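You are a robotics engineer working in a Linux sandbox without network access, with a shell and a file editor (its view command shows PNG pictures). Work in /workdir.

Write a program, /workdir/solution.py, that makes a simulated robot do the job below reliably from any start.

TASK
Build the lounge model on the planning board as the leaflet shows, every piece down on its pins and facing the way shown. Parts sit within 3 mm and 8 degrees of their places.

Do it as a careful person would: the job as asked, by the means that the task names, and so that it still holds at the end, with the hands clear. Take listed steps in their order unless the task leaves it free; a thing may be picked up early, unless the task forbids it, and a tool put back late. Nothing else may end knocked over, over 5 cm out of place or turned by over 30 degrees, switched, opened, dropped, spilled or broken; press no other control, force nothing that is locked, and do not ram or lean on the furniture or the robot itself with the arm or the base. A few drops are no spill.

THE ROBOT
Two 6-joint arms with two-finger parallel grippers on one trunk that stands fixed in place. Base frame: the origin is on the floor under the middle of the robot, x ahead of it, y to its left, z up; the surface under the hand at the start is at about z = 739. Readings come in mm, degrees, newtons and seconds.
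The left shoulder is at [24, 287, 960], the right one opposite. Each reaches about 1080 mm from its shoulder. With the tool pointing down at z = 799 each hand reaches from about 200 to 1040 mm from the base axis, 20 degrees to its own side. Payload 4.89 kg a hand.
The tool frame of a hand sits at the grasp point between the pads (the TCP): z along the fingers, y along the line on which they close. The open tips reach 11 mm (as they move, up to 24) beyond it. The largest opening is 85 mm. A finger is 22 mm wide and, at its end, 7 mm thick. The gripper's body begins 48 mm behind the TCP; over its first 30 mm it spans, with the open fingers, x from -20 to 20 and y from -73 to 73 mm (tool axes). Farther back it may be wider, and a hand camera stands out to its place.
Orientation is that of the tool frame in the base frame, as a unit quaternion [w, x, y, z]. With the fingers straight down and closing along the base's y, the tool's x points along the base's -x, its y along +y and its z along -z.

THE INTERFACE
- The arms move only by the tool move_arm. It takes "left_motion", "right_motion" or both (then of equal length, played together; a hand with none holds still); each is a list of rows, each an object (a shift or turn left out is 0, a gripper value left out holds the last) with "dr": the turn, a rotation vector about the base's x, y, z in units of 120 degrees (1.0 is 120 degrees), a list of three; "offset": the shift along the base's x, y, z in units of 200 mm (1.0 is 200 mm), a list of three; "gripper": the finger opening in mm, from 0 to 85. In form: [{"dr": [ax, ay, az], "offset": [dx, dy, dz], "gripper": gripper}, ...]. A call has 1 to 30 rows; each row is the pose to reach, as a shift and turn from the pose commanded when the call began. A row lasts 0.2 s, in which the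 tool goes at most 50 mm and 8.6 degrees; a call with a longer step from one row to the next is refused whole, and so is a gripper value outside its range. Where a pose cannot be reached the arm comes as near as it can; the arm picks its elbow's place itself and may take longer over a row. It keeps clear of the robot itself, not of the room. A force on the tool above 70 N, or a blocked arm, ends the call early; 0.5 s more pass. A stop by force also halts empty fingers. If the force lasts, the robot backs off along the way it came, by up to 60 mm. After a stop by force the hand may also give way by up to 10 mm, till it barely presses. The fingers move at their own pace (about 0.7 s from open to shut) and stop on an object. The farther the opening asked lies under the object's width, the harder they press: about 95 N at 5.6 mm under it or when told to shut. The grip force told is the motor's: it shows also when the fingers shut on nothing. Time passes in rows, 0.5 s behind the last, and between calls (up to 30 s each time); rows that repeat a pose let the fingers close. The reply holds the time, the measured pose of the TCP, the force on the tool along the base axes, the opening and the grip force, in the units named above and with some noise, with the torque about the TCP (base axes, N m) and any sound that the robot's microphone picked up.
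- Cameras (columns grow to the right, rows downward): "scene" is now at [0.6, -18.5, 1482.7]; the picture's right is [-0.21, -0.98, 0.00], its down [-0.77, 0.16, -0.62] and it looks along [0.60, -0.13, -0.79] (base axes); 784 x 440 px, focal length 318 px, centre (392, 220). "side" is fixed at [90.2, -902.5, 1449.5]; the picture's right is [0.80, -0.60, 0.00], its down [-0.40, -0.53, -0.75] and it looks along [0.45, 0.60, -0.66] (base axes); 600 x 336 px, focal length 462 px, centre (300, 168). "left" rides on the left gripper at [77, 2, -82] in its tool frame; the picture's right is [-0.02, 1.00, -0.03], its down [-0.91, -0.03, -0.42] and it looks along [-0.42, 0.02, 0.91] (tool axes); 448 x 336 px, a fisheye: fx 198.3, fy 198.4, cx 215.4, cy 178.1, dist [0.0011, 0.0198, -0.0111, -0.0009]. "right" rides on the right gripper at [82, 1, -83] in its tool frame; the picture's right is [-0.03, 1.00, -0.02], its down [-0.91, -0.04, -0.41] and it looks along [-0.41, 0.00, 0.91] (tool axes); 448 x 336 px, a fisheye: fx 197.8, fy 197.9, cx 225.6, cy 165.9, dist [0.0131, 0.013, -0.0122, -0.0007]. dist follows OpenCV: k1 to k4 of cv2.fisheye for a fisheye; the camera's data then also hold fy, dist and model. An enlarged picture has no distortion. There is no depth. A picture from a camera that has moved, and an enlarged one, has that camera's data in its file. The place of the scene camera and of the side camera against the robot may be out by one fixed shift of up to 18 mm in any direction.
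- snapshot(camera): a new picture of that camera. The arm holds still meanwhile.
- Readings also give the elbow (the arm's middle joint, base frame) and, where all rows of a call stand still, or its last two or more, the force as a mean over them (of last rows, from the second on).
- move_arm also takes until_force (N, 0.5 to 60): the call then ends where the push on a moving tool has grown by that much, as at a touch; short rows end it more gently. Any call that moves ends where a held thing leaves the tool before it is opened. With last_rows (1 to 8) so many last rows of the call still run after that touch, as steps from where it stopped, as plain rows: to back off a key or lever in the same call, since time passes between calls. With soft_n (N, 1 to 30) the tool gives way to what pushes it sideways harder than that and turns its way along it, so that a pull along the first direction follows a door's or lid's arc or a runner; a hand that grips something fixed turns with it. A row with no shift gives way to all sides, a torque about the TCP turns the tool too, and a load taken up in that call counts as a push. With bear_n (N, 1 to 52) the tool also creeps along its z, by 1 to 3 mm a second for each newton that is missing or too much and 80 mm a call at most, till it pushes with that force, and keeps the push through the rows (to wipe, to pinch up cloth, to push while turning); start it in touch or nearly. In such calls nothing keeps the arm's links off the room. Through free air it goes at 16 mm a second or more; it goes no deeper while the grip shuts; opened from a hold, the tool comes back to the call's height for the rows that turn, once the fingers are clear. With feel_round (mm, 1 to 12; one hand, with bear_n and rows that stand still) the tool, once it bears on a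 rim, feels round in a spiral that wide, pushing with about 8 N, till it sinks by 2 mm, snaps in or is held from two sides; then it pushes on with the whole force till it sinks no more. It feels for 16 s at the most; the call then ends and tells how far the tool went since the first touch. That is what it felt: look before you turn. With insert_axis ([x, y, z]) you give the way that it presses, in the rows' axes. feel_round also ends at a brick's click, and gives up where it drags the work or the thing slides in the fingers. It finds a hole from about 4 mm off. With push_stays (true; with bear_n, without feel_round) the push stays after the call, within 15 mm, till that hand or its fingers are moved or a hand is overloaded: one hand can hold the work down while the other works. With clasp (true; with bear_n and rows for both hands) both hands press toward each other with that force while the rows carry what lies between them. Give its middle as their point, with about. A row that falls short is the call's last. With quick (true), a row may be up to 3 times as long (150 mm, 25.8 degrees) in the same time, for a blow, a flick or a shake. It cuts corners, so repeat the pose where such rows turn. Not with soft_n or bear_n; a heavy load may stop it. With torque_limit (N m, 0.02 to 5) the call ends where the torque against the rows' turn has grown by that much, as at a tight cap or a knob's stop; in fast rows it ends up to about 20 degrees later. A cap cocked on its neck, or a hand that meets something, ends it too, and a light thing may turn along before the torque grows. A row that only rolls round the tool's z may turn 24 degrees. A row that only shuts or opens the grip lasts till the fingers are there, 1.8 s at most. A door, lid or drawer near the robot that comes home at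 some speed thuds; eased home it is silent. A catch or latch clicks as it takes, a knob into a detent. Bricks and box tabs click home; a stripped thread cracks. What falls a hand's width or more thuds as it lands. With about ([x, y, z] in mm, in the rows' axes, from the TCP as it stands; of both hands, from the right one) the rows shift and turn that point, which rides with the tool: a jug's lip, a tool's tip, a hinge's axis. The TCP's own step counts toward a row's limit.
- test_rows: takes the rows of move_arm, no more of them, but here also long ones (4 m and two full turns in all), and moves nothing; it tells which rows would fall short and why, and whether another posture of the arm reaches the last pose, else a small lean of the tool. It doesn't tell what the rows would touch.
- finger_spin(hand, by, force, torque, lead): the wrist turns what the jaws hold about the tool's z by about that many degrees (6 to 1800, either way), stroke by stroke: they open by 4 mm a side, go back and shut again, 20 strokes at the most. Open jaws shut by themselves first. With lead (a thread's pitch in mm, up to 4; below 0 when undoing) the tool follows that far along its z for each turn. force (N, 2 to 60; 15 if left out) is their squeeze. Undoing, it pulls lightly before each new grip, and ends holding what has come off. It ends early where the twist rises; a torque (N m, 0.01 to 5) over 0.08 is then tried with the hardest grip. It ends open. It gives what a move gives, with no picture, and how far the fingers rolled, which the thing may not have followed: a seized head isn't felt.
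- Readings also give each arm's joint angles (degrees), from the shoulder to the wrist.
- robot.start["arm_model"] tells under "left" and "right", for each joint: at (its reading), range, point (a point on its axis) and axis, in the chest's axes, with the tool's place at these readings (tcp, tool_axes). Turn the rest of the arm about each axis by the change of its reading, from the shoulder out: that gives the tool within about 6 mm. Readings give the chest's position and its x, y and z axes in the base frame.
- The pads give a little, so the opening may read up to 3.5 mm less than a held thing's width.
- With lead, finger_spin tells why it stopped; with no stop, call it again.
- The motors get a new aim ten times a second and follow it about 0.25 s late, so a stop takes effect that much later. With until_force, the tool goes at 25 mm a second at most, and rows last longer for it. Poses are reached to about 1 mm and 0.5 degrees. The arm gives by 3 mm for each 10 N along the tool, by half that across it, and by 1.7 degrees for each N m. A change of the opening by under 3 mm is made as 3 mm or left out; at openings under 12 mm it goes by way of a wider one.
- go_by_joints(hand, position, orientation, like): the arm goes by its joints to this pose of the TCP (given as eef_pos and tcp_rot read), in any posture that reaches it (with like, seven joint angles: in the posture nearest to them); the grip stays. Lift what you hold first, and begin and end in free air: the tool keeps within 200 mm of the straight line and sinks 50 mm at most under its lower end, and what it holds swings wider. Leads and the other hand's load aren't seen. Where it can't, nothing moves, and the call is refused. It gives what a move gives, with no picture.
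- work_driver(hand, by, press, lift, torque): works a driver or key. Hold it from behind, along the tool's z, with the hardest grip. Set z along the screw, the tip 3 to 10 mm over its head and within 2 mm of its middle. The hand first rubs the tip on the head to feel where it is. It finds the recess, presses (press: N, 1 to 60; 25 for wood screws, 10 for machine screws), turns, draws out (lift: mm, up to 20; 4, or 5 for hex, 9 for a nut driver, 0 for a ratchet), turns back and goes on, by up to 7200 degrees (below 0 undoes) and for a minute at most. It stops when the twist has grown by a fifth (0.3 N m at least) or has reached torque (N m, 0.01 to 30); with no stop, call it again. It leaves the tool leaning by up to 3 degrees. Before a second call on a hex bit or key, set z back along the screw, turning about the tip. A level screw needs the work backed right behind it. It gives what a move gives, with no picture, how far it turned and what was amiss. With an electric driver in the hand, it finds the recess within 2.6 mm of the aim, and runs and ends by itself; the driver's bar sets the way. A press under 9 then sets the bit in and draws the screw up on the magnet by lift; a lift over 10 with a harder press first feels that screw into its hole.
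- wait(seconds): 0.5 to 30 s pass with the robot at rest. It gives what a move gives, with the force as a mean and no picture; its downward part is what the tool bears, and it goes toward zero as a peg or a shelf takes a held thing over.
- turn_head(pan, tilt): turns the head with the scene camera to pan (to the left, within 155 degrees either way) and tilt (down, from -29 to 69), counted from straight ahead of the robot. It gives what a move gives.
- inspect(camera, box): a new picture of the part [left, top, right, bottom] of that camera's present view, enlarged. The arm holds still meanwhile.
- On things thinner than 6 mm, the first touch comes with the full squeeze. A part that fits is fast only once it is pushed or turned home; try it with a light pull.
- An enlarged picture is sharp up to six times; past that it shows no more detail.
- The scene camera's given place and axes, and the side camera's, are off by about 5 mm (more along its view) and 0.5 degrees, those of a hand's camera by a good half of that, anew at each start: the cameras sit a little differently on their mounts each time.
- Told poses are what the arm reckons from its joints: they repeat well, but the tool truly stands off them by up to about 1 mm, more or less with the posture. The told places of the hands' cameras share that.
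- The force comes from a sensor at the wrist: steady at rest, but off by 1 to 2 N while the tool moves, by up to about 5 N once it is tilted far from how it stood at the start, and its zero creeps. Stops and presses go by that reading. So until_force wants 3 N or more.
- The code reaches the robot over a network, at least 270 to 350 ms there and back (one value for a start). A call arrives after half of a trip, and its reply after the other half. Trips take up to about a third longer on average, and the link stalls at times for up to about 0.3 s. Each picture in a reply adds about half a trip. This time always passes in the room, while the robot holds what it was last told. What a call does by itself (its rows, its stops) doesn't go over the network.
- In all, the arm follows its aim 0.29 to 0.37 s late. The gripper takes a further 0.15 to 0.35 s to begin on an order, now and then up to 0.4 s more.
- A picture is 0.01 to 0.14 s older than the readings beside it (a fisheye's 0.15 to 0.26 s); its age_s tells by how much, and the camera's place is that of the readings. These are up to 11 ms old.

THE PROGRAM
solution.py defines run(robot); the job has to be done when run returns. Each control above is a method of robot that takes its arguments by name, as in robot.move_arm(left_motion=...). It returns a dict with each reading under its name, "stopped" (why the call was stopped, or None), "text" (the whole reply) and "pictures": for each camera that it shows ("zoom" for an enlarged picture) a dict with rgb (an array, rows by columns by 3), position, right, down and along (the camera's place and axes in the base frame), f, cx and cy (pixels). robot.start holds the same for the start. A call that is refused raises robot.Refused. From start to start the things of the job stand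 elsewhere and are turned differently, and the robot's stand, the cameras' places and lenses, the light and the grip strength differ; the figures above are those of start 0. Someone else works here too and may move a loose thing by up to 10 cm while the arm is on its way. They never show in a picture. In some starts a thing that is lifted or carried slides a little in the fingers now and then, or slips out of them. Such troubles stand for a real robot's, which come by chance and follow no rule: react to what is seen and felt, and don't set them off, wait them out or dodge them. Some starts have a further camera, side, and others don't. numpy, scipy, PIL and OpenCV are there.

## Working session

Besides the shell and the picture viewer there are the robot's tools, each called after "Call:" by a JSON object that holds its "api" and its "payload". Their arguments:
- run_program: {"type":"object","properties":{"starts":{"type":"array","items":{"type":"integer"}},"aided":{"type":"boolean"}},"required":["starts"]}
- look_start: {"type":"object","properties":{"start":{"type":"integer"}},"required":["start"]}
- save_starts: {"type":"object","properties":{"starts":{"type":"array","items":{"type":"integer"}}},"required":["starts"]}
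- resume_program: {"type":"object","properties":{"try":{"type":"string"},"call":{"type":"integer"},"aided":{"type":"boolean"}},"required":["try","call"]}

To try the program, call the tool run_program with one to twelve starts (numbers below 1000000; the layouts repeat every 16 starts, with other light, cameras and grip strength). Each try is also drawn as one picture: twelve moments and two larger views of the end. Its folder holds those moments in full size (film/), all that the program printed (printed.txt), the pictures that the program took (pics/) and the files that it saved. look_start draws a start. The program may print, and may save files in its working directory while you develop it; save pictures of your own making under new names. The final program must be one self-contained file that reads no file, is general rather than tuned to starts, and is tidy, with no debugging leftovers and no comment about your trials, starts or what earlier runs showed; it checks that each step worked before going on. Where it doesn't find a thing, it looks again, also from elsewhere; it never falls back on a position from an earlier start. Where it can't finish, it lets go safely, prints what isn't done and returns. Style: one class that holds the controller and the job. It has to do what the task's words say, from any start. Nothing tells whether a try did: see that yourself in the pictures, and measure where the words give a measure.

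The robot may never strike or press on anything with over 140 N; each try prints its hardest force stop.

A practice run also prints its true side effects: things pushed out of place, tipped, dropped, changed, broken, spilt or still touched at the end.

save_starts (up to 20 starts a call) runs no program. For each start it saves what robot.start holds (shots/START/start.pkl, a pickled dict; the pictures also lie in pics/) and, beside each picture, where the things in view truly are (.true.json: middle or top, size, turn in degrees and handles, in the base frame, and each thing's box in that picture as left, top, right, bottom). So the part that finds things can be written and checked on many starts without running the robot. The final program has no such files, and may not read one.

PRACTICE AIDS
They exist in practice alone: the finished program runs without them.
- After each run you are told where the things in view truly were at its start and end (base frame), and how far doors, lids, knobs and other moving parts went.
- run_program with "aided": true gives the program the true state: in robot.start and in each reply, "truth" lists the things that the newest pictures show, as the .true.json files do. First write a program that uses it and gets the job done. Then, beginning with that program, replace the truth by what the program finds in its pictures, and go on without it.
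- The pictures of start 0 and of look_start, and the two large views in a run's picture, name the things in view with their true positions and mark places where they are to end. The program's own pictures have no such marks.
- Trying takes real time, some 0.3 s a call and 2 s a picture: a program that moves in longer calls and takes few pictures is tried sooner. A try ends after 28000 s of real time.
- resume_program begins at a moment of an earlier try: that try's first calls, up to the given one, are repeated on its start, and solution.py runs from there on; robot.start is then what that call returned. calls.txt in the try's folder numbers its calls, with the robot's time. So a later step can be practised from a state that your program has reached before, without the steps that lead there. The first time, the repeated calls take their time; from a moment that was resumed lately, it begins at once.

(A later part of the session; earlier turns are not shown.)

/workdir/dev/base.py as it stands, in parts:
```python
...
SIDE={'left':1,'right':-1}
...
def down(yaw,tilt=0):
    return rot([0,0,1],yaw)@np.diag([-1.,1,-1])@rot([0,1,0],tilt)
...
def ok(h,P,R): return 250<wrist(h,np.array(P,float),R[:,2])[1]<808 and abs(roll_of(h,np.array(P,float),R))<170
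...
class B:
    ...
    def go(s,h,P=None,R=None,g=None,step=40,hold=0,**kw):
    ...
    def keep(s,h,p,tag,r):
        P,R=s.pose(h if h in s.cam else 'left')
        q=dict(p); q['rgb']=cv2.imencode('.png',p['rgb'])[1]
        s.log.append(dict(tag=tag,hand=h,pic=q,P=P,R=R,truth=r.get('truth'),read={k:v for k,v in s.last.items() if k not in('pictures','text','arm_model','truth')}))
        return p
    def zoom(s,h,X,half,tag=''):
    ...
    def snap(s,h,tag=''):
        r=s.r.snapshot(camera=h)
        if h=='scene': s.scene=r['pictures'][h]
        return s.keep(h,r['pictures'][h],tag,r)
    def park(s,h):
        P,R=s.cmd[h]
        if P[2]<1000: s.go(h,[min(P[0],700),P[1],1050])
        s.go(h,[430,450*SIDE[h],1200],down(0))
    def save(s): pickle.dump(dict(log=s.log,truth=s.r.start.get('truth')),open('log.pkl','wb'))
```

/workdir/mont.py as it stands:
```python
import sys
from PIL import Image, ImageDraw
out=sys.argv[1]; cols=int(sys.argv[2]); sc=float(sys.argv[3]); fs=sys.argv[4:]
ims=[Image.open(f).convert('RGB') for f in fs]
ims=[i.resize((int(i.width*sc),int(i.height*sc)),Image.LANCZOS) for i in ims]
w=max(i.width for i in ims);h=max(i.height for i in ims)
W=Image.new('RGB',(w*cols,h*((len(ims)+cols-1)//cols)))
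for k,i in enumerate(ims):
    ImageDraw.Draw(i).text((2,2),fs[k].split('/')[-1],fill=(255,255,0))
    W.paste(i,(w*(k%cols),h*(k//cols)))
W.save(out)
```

View /workdir/pics/a.png

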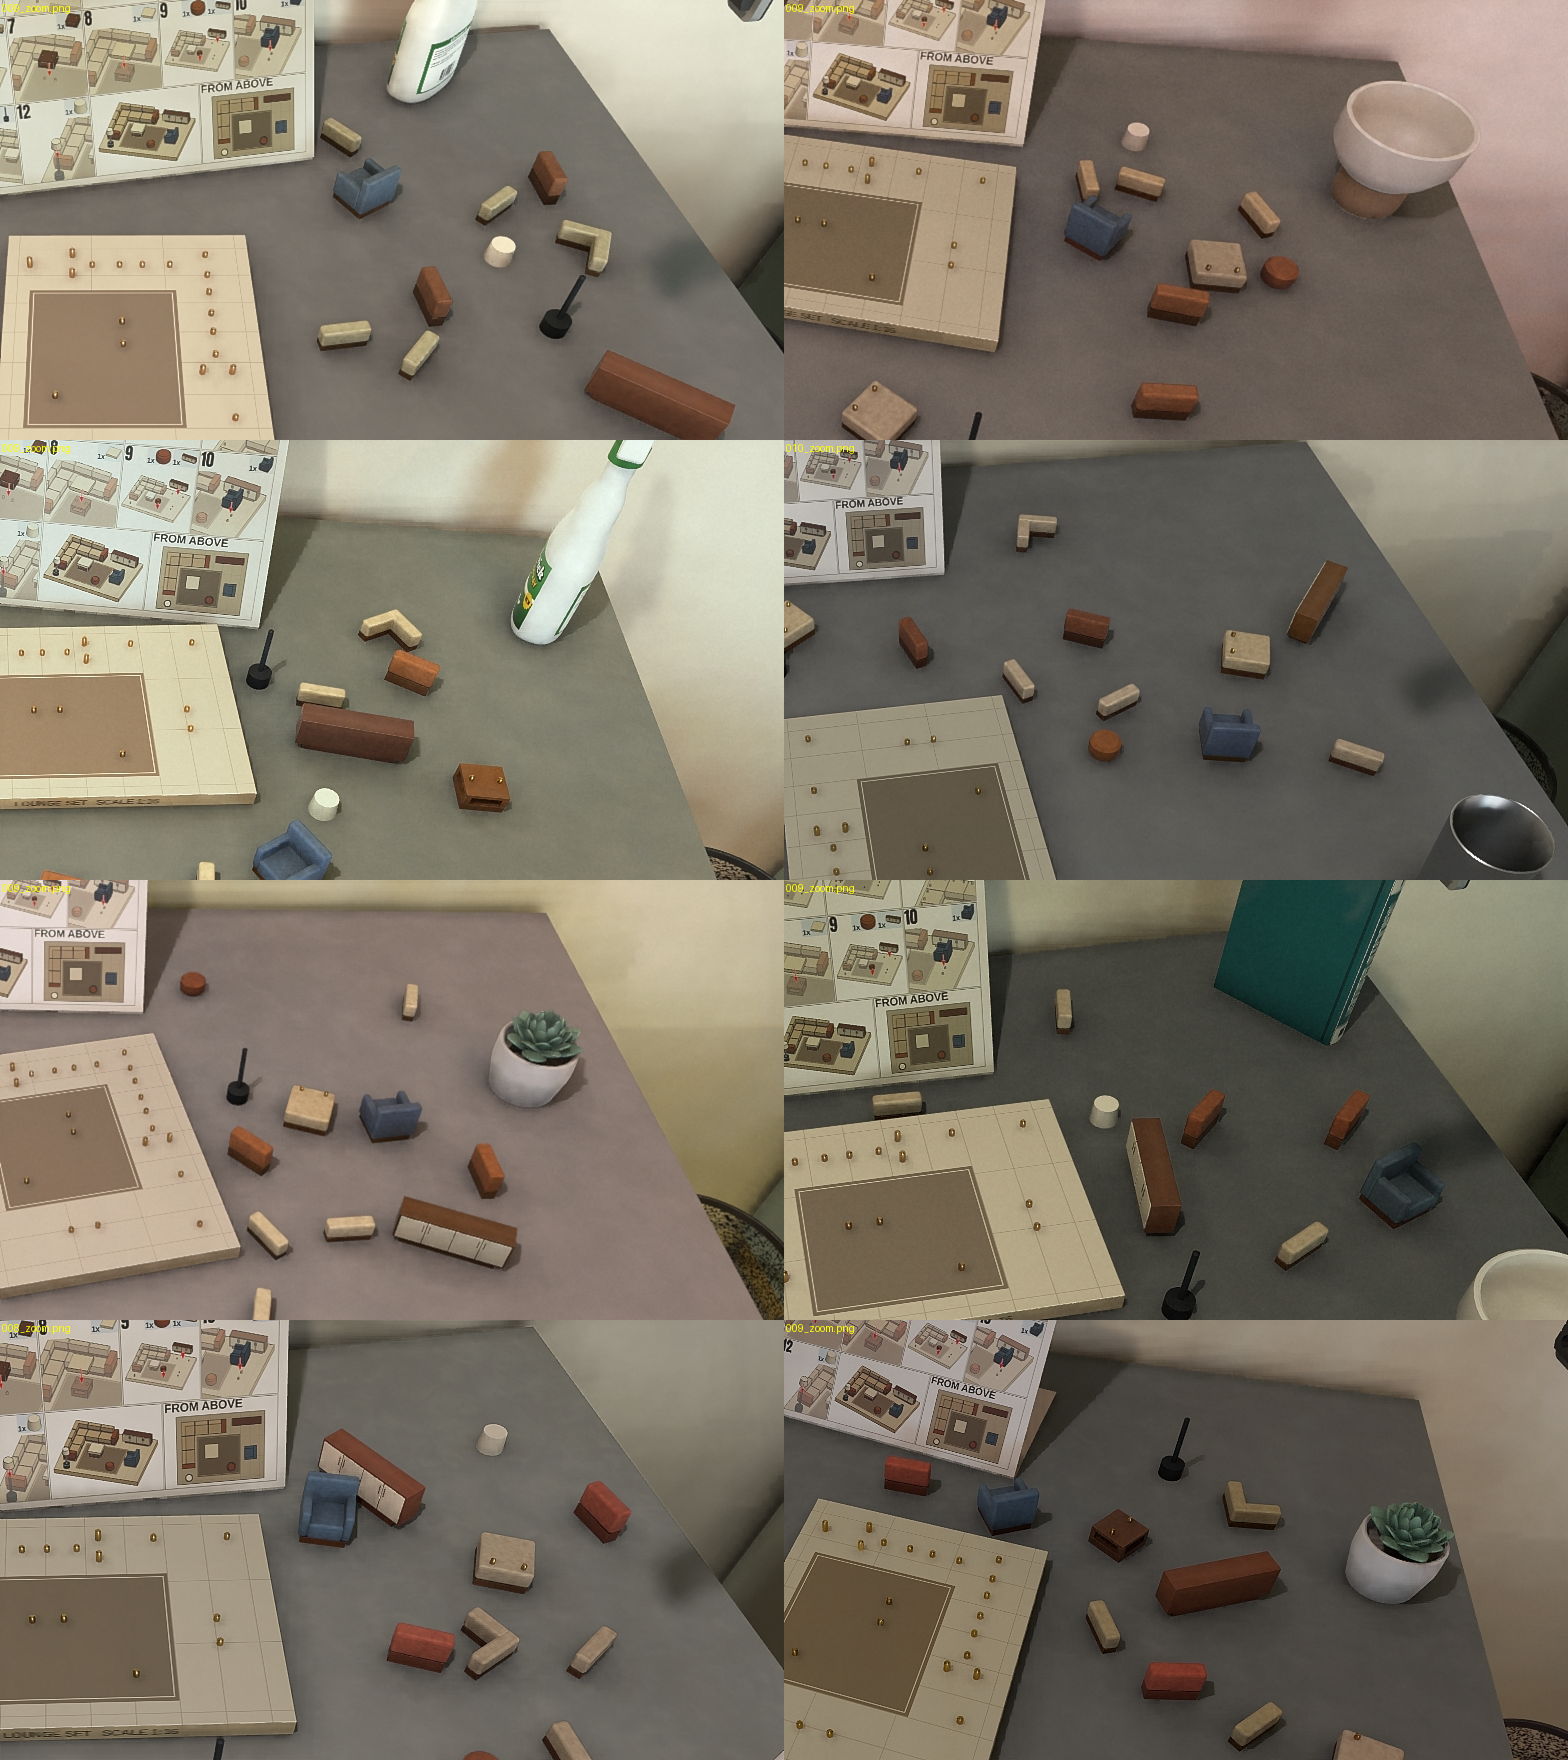

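View /workdir/pics/b.png

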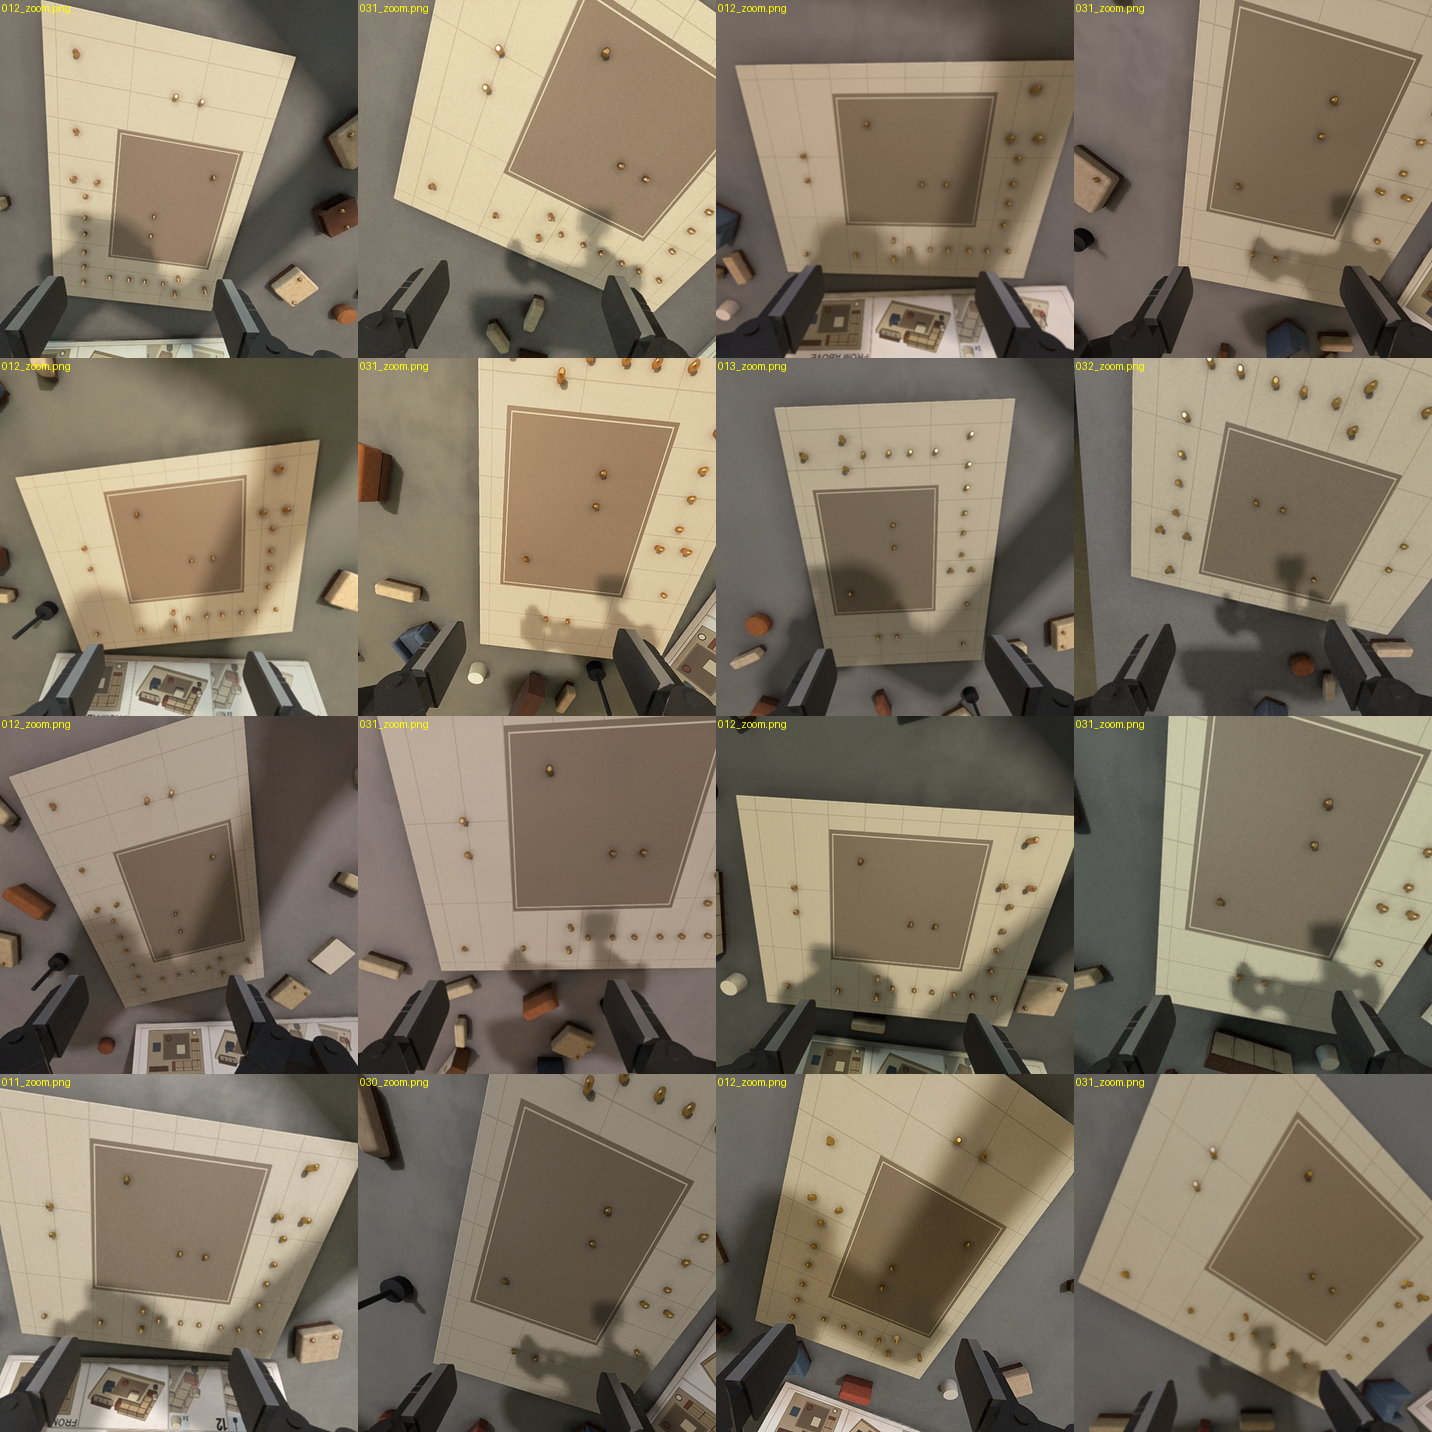

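```bash
cd /workdir
cat > dev/ld.py <<'E'
import pickle,cv2,numpy as np
def load(run):
    d=pickle.load(open(f'/workdir/runs/{run}/log.pkl','rb'))
    for e in d['log']: e['pic']['rgb']=cv2.imdecode(e['pic']['rgb'],1)
    return d
E
cd dev; python3 -c "
from ld import *
d=load('005_start96'); p=d['log'][5]['pic']
def hit(u,v,z):
    r=p['right']*(u-p['cx'])/p['f']+p['down']*(v-p['cy'])/p['f']+p['along']; return (p['position']+r*(z-p['position'][2])/r[2]).round()
print('chair',hit(367,187,760),'shade',hit(500,251,750),'side',hit(660,396,758),'armrest(612,-420)',hit(433,295,758))
for e in d['log']: print(e['tag'],len(e['truth']),set(t['name'] for t in e['truth'])-set(t['name'] for t in d['truth']))
p=d['log'][4]['pic']; im=p['rgb'].astype(float); m=(im[...,0]>1.7*im[...,1]).astype(np.uint8); n,l,st,c=cv2.connectedComponentsWithStats(m)
for i in range(1,n):
    if st[i,4]>200: print(st[i],hit(*c[i],750))
"
```

```text
chair [ 765. -420.  760.] shade [ 662. -534.  750.] side [ 459. -601.  758.] armrest(612,-420) [ 605. -438.  758.]
over 16 set()
board 16 set()
tile 16 set()
tile 16 set()
tile 16 set()
tile 16 set()
cal 16 set()
cal 16 set()
cal 16 set()
cal 16 set()
cal 16 set()
cal 16 set()
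cal 16 set()
cal 16 set()
```

```bash
cd /workdir; cat dev/base.py > solution.py; cat >> solution.py <<'E'
def run(robot):
    b=B(robot); b.v=False
    T=robot.start['truth']; bd=[t for t in T if 'board' in t['name']][0]
    C=np.array(bd['centre']); C[2]=bd['foot_top_z'][0]+20
    for h in SIDE: b.park(h)
    b.snap('scene','over')
    b.zoom('scene',C,170,'board')
    items=dict(left=[('seat',483,132,755),('cseat',697,117,755),('frame',579,144,754),('top',395,348,744),('pouffe',755,222,750)],
      right=[('back',578,-321,752),('arm',612,-420,758),('cback',664,-600,752),('lamp',571,-534,778),('chair',772,-402,760),('shade',669,-516,750),('side',466,-583,758)])
    def look(h,X,R,dist,half,tag):
        c=b.cam[h]; P=np.array(X)-R@(c['position']+c['along']*dist)
        if not ok(h,P,R): print('skip',tag); return
        b.go(h,[*b.cmd[h][0][:2],max(b.cmd[h][0][2],860)])
        b.go(h,[*P[:2],max(P[2],860)],R); b.go(h,P,R,hold=1); b.zoom(h,X,half,tag)
    for h in SIDE:
        for yaw,tilt,dx,dy,z in((0,0,-20,0,170),(75,0,-50,30,130),(-75,0,-50,-30,130),(130*SIDE[h],0,-70,0,110),(0,25,0,0,170),(0,-25,-70,0,110),(90,25,0,0,110),(-90,25,0,0,110),(0,0,-60,0,70),(0,0,60,0,70)):
            R=down(yaw,tilt); P=C+[dx,dy,z]-R[:,0]*30
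            b.go(h,P,R,hold=1)
            r=robot.inspect(camera=h,box=[104,20,344,260]); b.keep(h,r['pictures']['zoom'],'cal',r)
        if h=='left':
            for dx in(-110,0,110):
                for dy in(-65,65):
                    look(h,C+[dx,dy,0],down(0,25),260,85,'pins')
        for n,*X in items[h]:
            half={'side':85,'lamp':55}.get(n,42)
            for yaw,tilt in((0,25),(-100,0),(20,-30),(100,-20)):
                look(h,X,down(yaw,tilt),215,half,n)
        b.park(h)
    b.save()
E
```

```text
(no output)
```

Call:
{"api": "run_program", "payload": {"starts": [0], "aided": true}}

```text
start 0: the program ran to its end; ended at 414 s after 244 calls; force stops 0; side effects: none; picture: runs/006_start0/film.png
truly, at the start (base frame, mm): planning board middle [565.0, -111.0, 756.0], turned 173.0 degrees; model seat middle [483.0, 132.0, 755.0], turned 134.0 degrees; model backrest middle [736.0, -537.0, 752.0], turned 123.0 degrees; model seat middle [573.0, 326.0, 755.0], turned 131.0 degrees; model corner backrest middle [664.0, -600.0, 752.0], turned 149.0 degrees; model backrest middle [578.0, -321.0, 752.0], turned 92.0 degrees; model seat middle [916.0, 184.0, 755.0], turned 75.0 degrees; model backrest middle [546.0, -386.0, 752.0], turned 133.0 degrees; model table top middle [395.0, 348.0, 744.0], turned 30.0 degrees; model seat middle [698.0, 267.0, 755.0], turned -93.0 degrees; model backrest middle [868.0, -401.0, 752.0], turned 33.0 degrees; model corner seat middle [697.0, 117.0, 755.0], turned 141.0 degrees; model lamp stand middle [571.0, -534.0, 778.0], turned -76.0 degrees; model armrest middle [765.0, -605.0, 758.0], turned -2.0 degrees; model armrest middle [612.0, -420.0, 758.0], turned 1.0 degrees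; model table frame middle [579.0, 144.0, 754.0], turned -145.0 degrees
truly, at the end (base frame, mm): planning board middle [565.0, -111.0, 756.0], turned 173.0 degrees; model seat middle [483.0, 132.0, 755.0], turned 134.0 degrees; model backrest middle [736.0, -537.0, 752.0], turned 123.0 degrees; model seat middle [573.0, 326.0, 755.0], turned 131.0 degrees; model corner backrest middle [664.0, -600.0, 752.0], turned 149.0 degrees; model backrest middle [578.0, -321.0, 752.0], turned 92.0 degrees; model seat middle [916.0, 184.0, 755.0], turned 75.0 degrees; model backrest middle [546.0, -386.0, 752.0], turned 133.0 degrees; model table top middle [395.0, 348.0, 744.0], turned 30.0 degrees; model seat middle [698.0, 267.0, 755.0], turned -93.0 degrees; model backrest middle [868.0, -401.0, 752.0], turned 33.0 degrees; model corner seat middle [697.0, 117.0, 755.0], turned 141.0 degrees; model lamp stand middle [571.0, -534.0, 778.0], turned -76.0 degrees; model armrest middle [765.0, -605.0, 758.0], turned -2.0 degrees; model armrest middle [612.0, -420.0, 758.0], turned 1.0 degrees; model table frame middle [579.0, 144.0, 754.0], turned -145.0 degrees
skip pins
skip pins
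skip top
skip back
skip side
```

```bash
cd /workdir; ls runs; cd dev; python3 -c "
from ld import *
import glob
d=load(sorted(glob.glob('../runs/*start0'))[-1].split('/')[-1])
L=[e['pic']['rgb'] for e in d['log'] if e['tag'] not in('over','board','cal','pins')]
print(len(L))
L=[cv2.resize(np.clip(i*1.3,0,255).astype(np.uint8),(240,240),interpolation=cv2.INTER_AREA) for i in L]
while len(L)%8: L.append(L[0]*0)
cv2.imwrite('../pics/a.png',np.vstack([np.hstack(L[i:i+8]) for i in range(0,len(L),8)])[...,::-1])
"
```

```text
002_start0
003_start0
005_start100
005_start101
005_start102
005_start103
005_start96
005_start97
005_start98
005_start99
006_start0
45
```

View /workdir/pics/a.png

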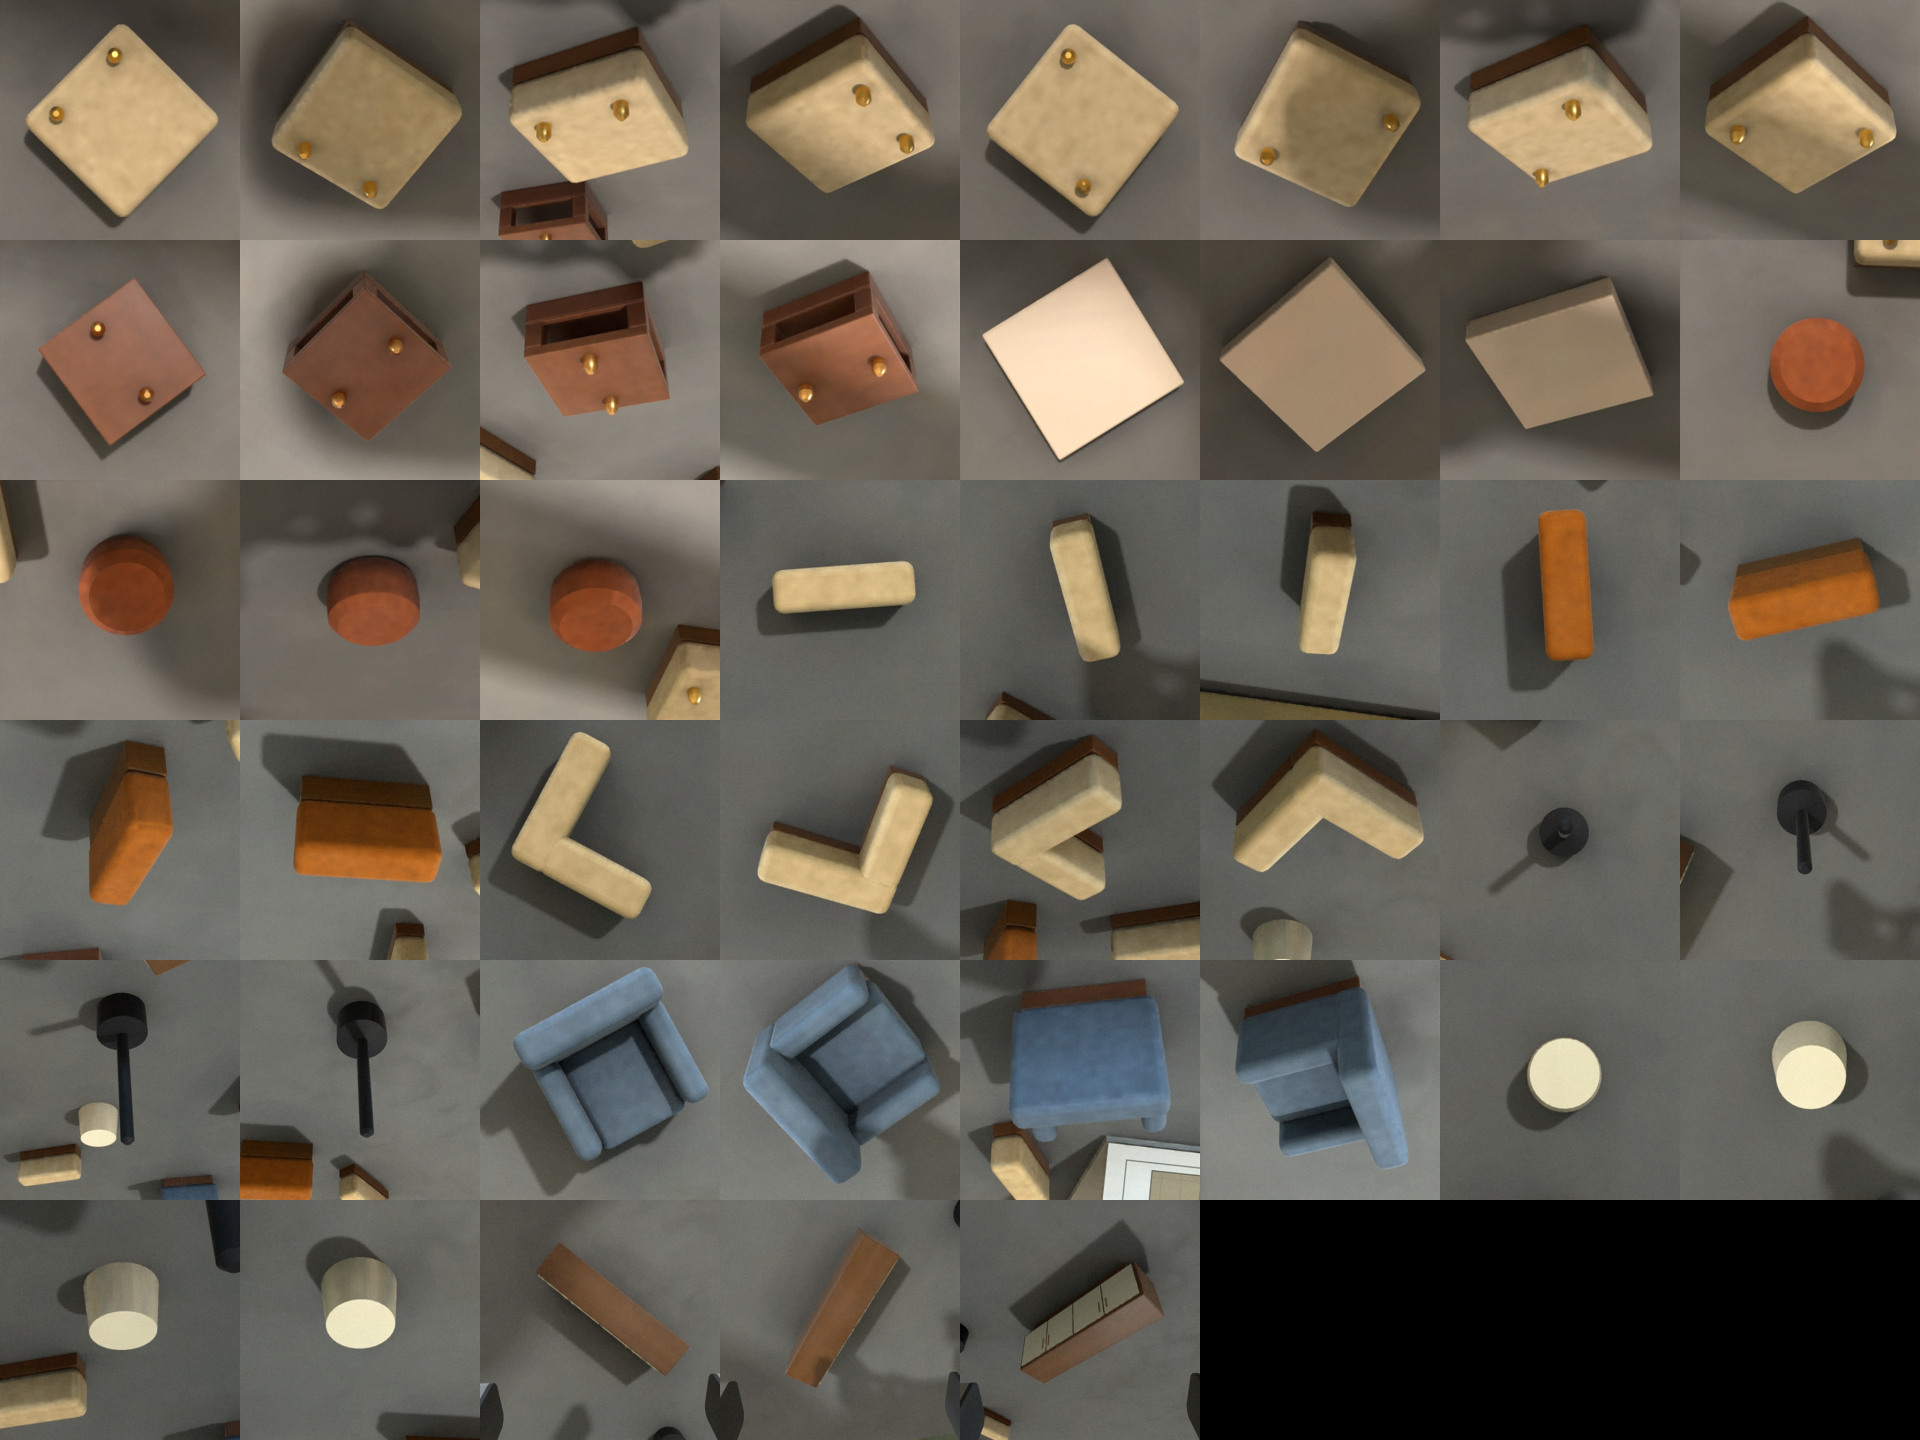

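```bash
cd /workdir; mkdir -p src; cat > src/p1_geom.py <<'E'
"""Builds the lounge model on its planning board, in the order of the leaflet.

Lengths are in mm and angles in degrees. A pose is a 4 x 4 matrix. Every thing is
described as a few convex solids, which serve for finding it in pictures and for
keeping the hands clear of it.
"""
import itertools
from types import SimpleNamespace as Record

import cv2
import numpy as np
from scipy import ndimage
from scipy.optimize import least_squares
from scipy.spatial import ConvexHull
from scipy.spatial.transform import Rotation

# ------------------------------------------------------------------------- geometry

X, Y, Z = np.eye(3)


def unit(v):
    v = np.asarray(v, float)
    return v / np.maximum(np.linalg.norm(v, axis=-1, keepdims=True), 1e-9)


def make_pose(place=(0, 0, 0), turn=(0, 0, 0)):
    """The pose with this origin and this rotation vector."""
    pose = np.eye(4)
    pose[:3, :3] = cv2.Rodrigues(np.radians(np.asarray(turn, float)))[0]
    pose[:3, 3] = place
    return pose


def turn_between(first, second):
    """The rotation vector that takes the first pose's axes to the second's."""
    return Rotation.from_matrix(second[:3, :3] @ first[:3, :3].T).as_rotvec(degrees=True)


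def moved(pose, shift=(0, 0, 0), turn=(0, 0, 0)):
    """The pose shifted, and turned about its own origin, along the outer axes."""
    new = make_pose(pose[:3, 3] + shift, turn)
    new[:3, :3] = new[:3, :3] @ pose[:3, :3]
    return new


def apply(pose, points):
    return np.asarray(points, float) @ pose[:3, :3].T + pose[:3, 3]


def heading(pose):
    return np.degrees(np.arctan2(pose[1, 0], pose[0, 0]))


def angle_between(a, b):
    return np.degrees(np.arccos(np.clip(unit(a) @ unit(b), -1, 1)))


def solid(stuff, points):
    """The convex hull of the points, made of the named stuff."""
    points = np.asarray(points, float)
    hull = ConvexHull(points)
    points = points[hull.vertices]
    middle = (points.min(0) + points.max(0)) / 2
    return Record(stuff=stuff, points=points, planes=np.unique(hull.equations.round(5), axis=0),
                  middle=middle, radius=np.linalg.norm(points - middle, axis=1).max())


def block(stuff, xs, ys, zs, rounding=0.0):
    """A box between these limits, with rounded edges."""
    spans = [(low + rounding, high - rounding) for low, high in (xs, ys, zs)]
    corners = np.array(list(itertools.product(*spans)), float)
    if rounding:
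        a, b = np.radians(np.mgrid[0:360:30, -90:91:30].reshape(2, -1))
        ball = np.stack([np.cos(a) * np.cos(b), np.sin(a) * np.cos(b), np.sin(b)], 1)
        corners = np.unique((corners[:, None] + rounding * ball).reshape(-1, 3).round(6), axis=0)
    return solid(stuff, corners)


def turned(stuff, profile, at=(0, 0, 0), sides=20):
    """An upright round solid; the profile lists (radius, height)."""
    angles = np.linspace(0, 2 * np.pi, sides, endpoint=False)
    rings = [(r * np.cos(a), r * np.sin(a), z) for r, z in profile for a in angles]
    return solid(stuff, np.array(rings) + at)


def first_hits(origin, rays, bodies):
    """For each ray the number of the first solid that it meets, counted through all
    bodies, or -1. A body is a pair of a list of solids and a pose."""
    depth = np.full(len(rays), np.inf)
    hits = np.full(len(rays), -1)
    numbers = itertools.count()
    for solids, pose in bodies:
        back = np.linalg.inv(pose)
        start, ways = apply(back, origin), rays @ back[:3, :3].T
        directions = unit(ways)
        for part, number in zip(solids, numbers):
            gap = part.middle - start
            near = np.flatnonzero(gap @ gap - (directions @ gap) ** 2 < part.radius ** 2)
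            if not len(near):
                continue
            rate = ways[near] @ part.planes[:, :3].T + 1e-12
            cut = -(part.planes[:, :3] @ start + part.planes[:, 3]) / rate
            enter = np.where(rate < 0, cut, 0).max(1)
            leave = np.where(rate > 0, cut, np.inf).min(1)
            met = (enter < leave) & (enter < depth[near])
            depth[near[met]] = enter[met]
            hits[near[met]] = number
    return hits


# -------------------------------------------------------------------------- pictures

CHROMA_GAIN = 2.0


def make_view(picture):
    """A picture with its camera. Its tones are the logarithms of brightness, of red over
    green and of green over blue, so that a step in tone does not depend on the light."""
    told = np.eye(4)
    told[:3] = np.array([picture[k] for k in ("right", "down", "along", "position")], float).T
    told[:3, :3] = Rotation.from_matrix(told[:3, :3]).as_matrix()
    r, g, b = np.log(np.asarray(picture["rgb"], np.float32) + 14).transpose(2, 0, 1)
    tones = np.dstack([(r + g + b) / 3, CHROMA_GAIN * (r - g), CHROMA_GAIN * (g - b)])
    return Record(tones=tones, told=told, pose=told, f=picture["f"], screens=[],
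                  centre=np.array([picture["cx"], picture["cy"]]) - 0.5,
                  size=np.array(tones.shape[1::-1]))


def project(view, points, camera=None):
    camera = view.pose if camera is None else camera
    local = (points - camera[:3, 3]) @ camera[:3, :3]
    return view.centre + view.f * local[..., :2] / np.maximum(local[..., 2:], 1.0)


def rays_through(view, pixels):
    flat = (np.asarray(pixels, float) - view.centre) / view.f
    return np.concatenate([flat, np.ones_like(flat[..., :1])], -1) @ view.pose[:3, :3].T


def on_level(view, pixels, height):
    """The points at this height that the pixels show."""
    rays = rays_through(view, pixels)
    return view.pose[:3, 3] + rays * (height - view.pose[2, 3]) / np.minimum(rays[..., 2:], -0.01)


def in_picture(view, pixels, margin=2):
    return ((pixels >= margin) & (pixels <= view.size - 1 - margin)).all(-1)


def pixel_size(view, point):
    return max((point - view.pose[:3, 3]) @ view.pose[:3, 2], 20.0) / view.f


def read_image(image, pixels):
    """The image at a two-dimensional array of pixel positions."""
    return cv2.remap(image, np.clip(pixels, -9, 9999).astype(np.float32), None, cv2.INTER_LINEAR,
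                     borderMode=cv2.BORDER_REPLICATE)


E
cd dev; cat > t1.py <<'E'
exec(open('../src/p1_geom.py').read())
from ld import *
d=load('006_start0')
e=[e for e in d['log'] if e['tag']=='cal'][4]; v=make_view(e['pic'])
T=make_pose([565,-111,759],[0,0,173]); s=.988
g=np.stack(np.meshgrid(np.arange(-190,190,.4),np.arange(140,-140,-.4),0),-1)[:,:,0]*s
im=read_image(e['pic']['rgb'],project(v,apply(T,g)))
cv2.imwrite('../pics/a.png',im[...,::-1])
E
python3 t1.py
```

```text
(no output)
```

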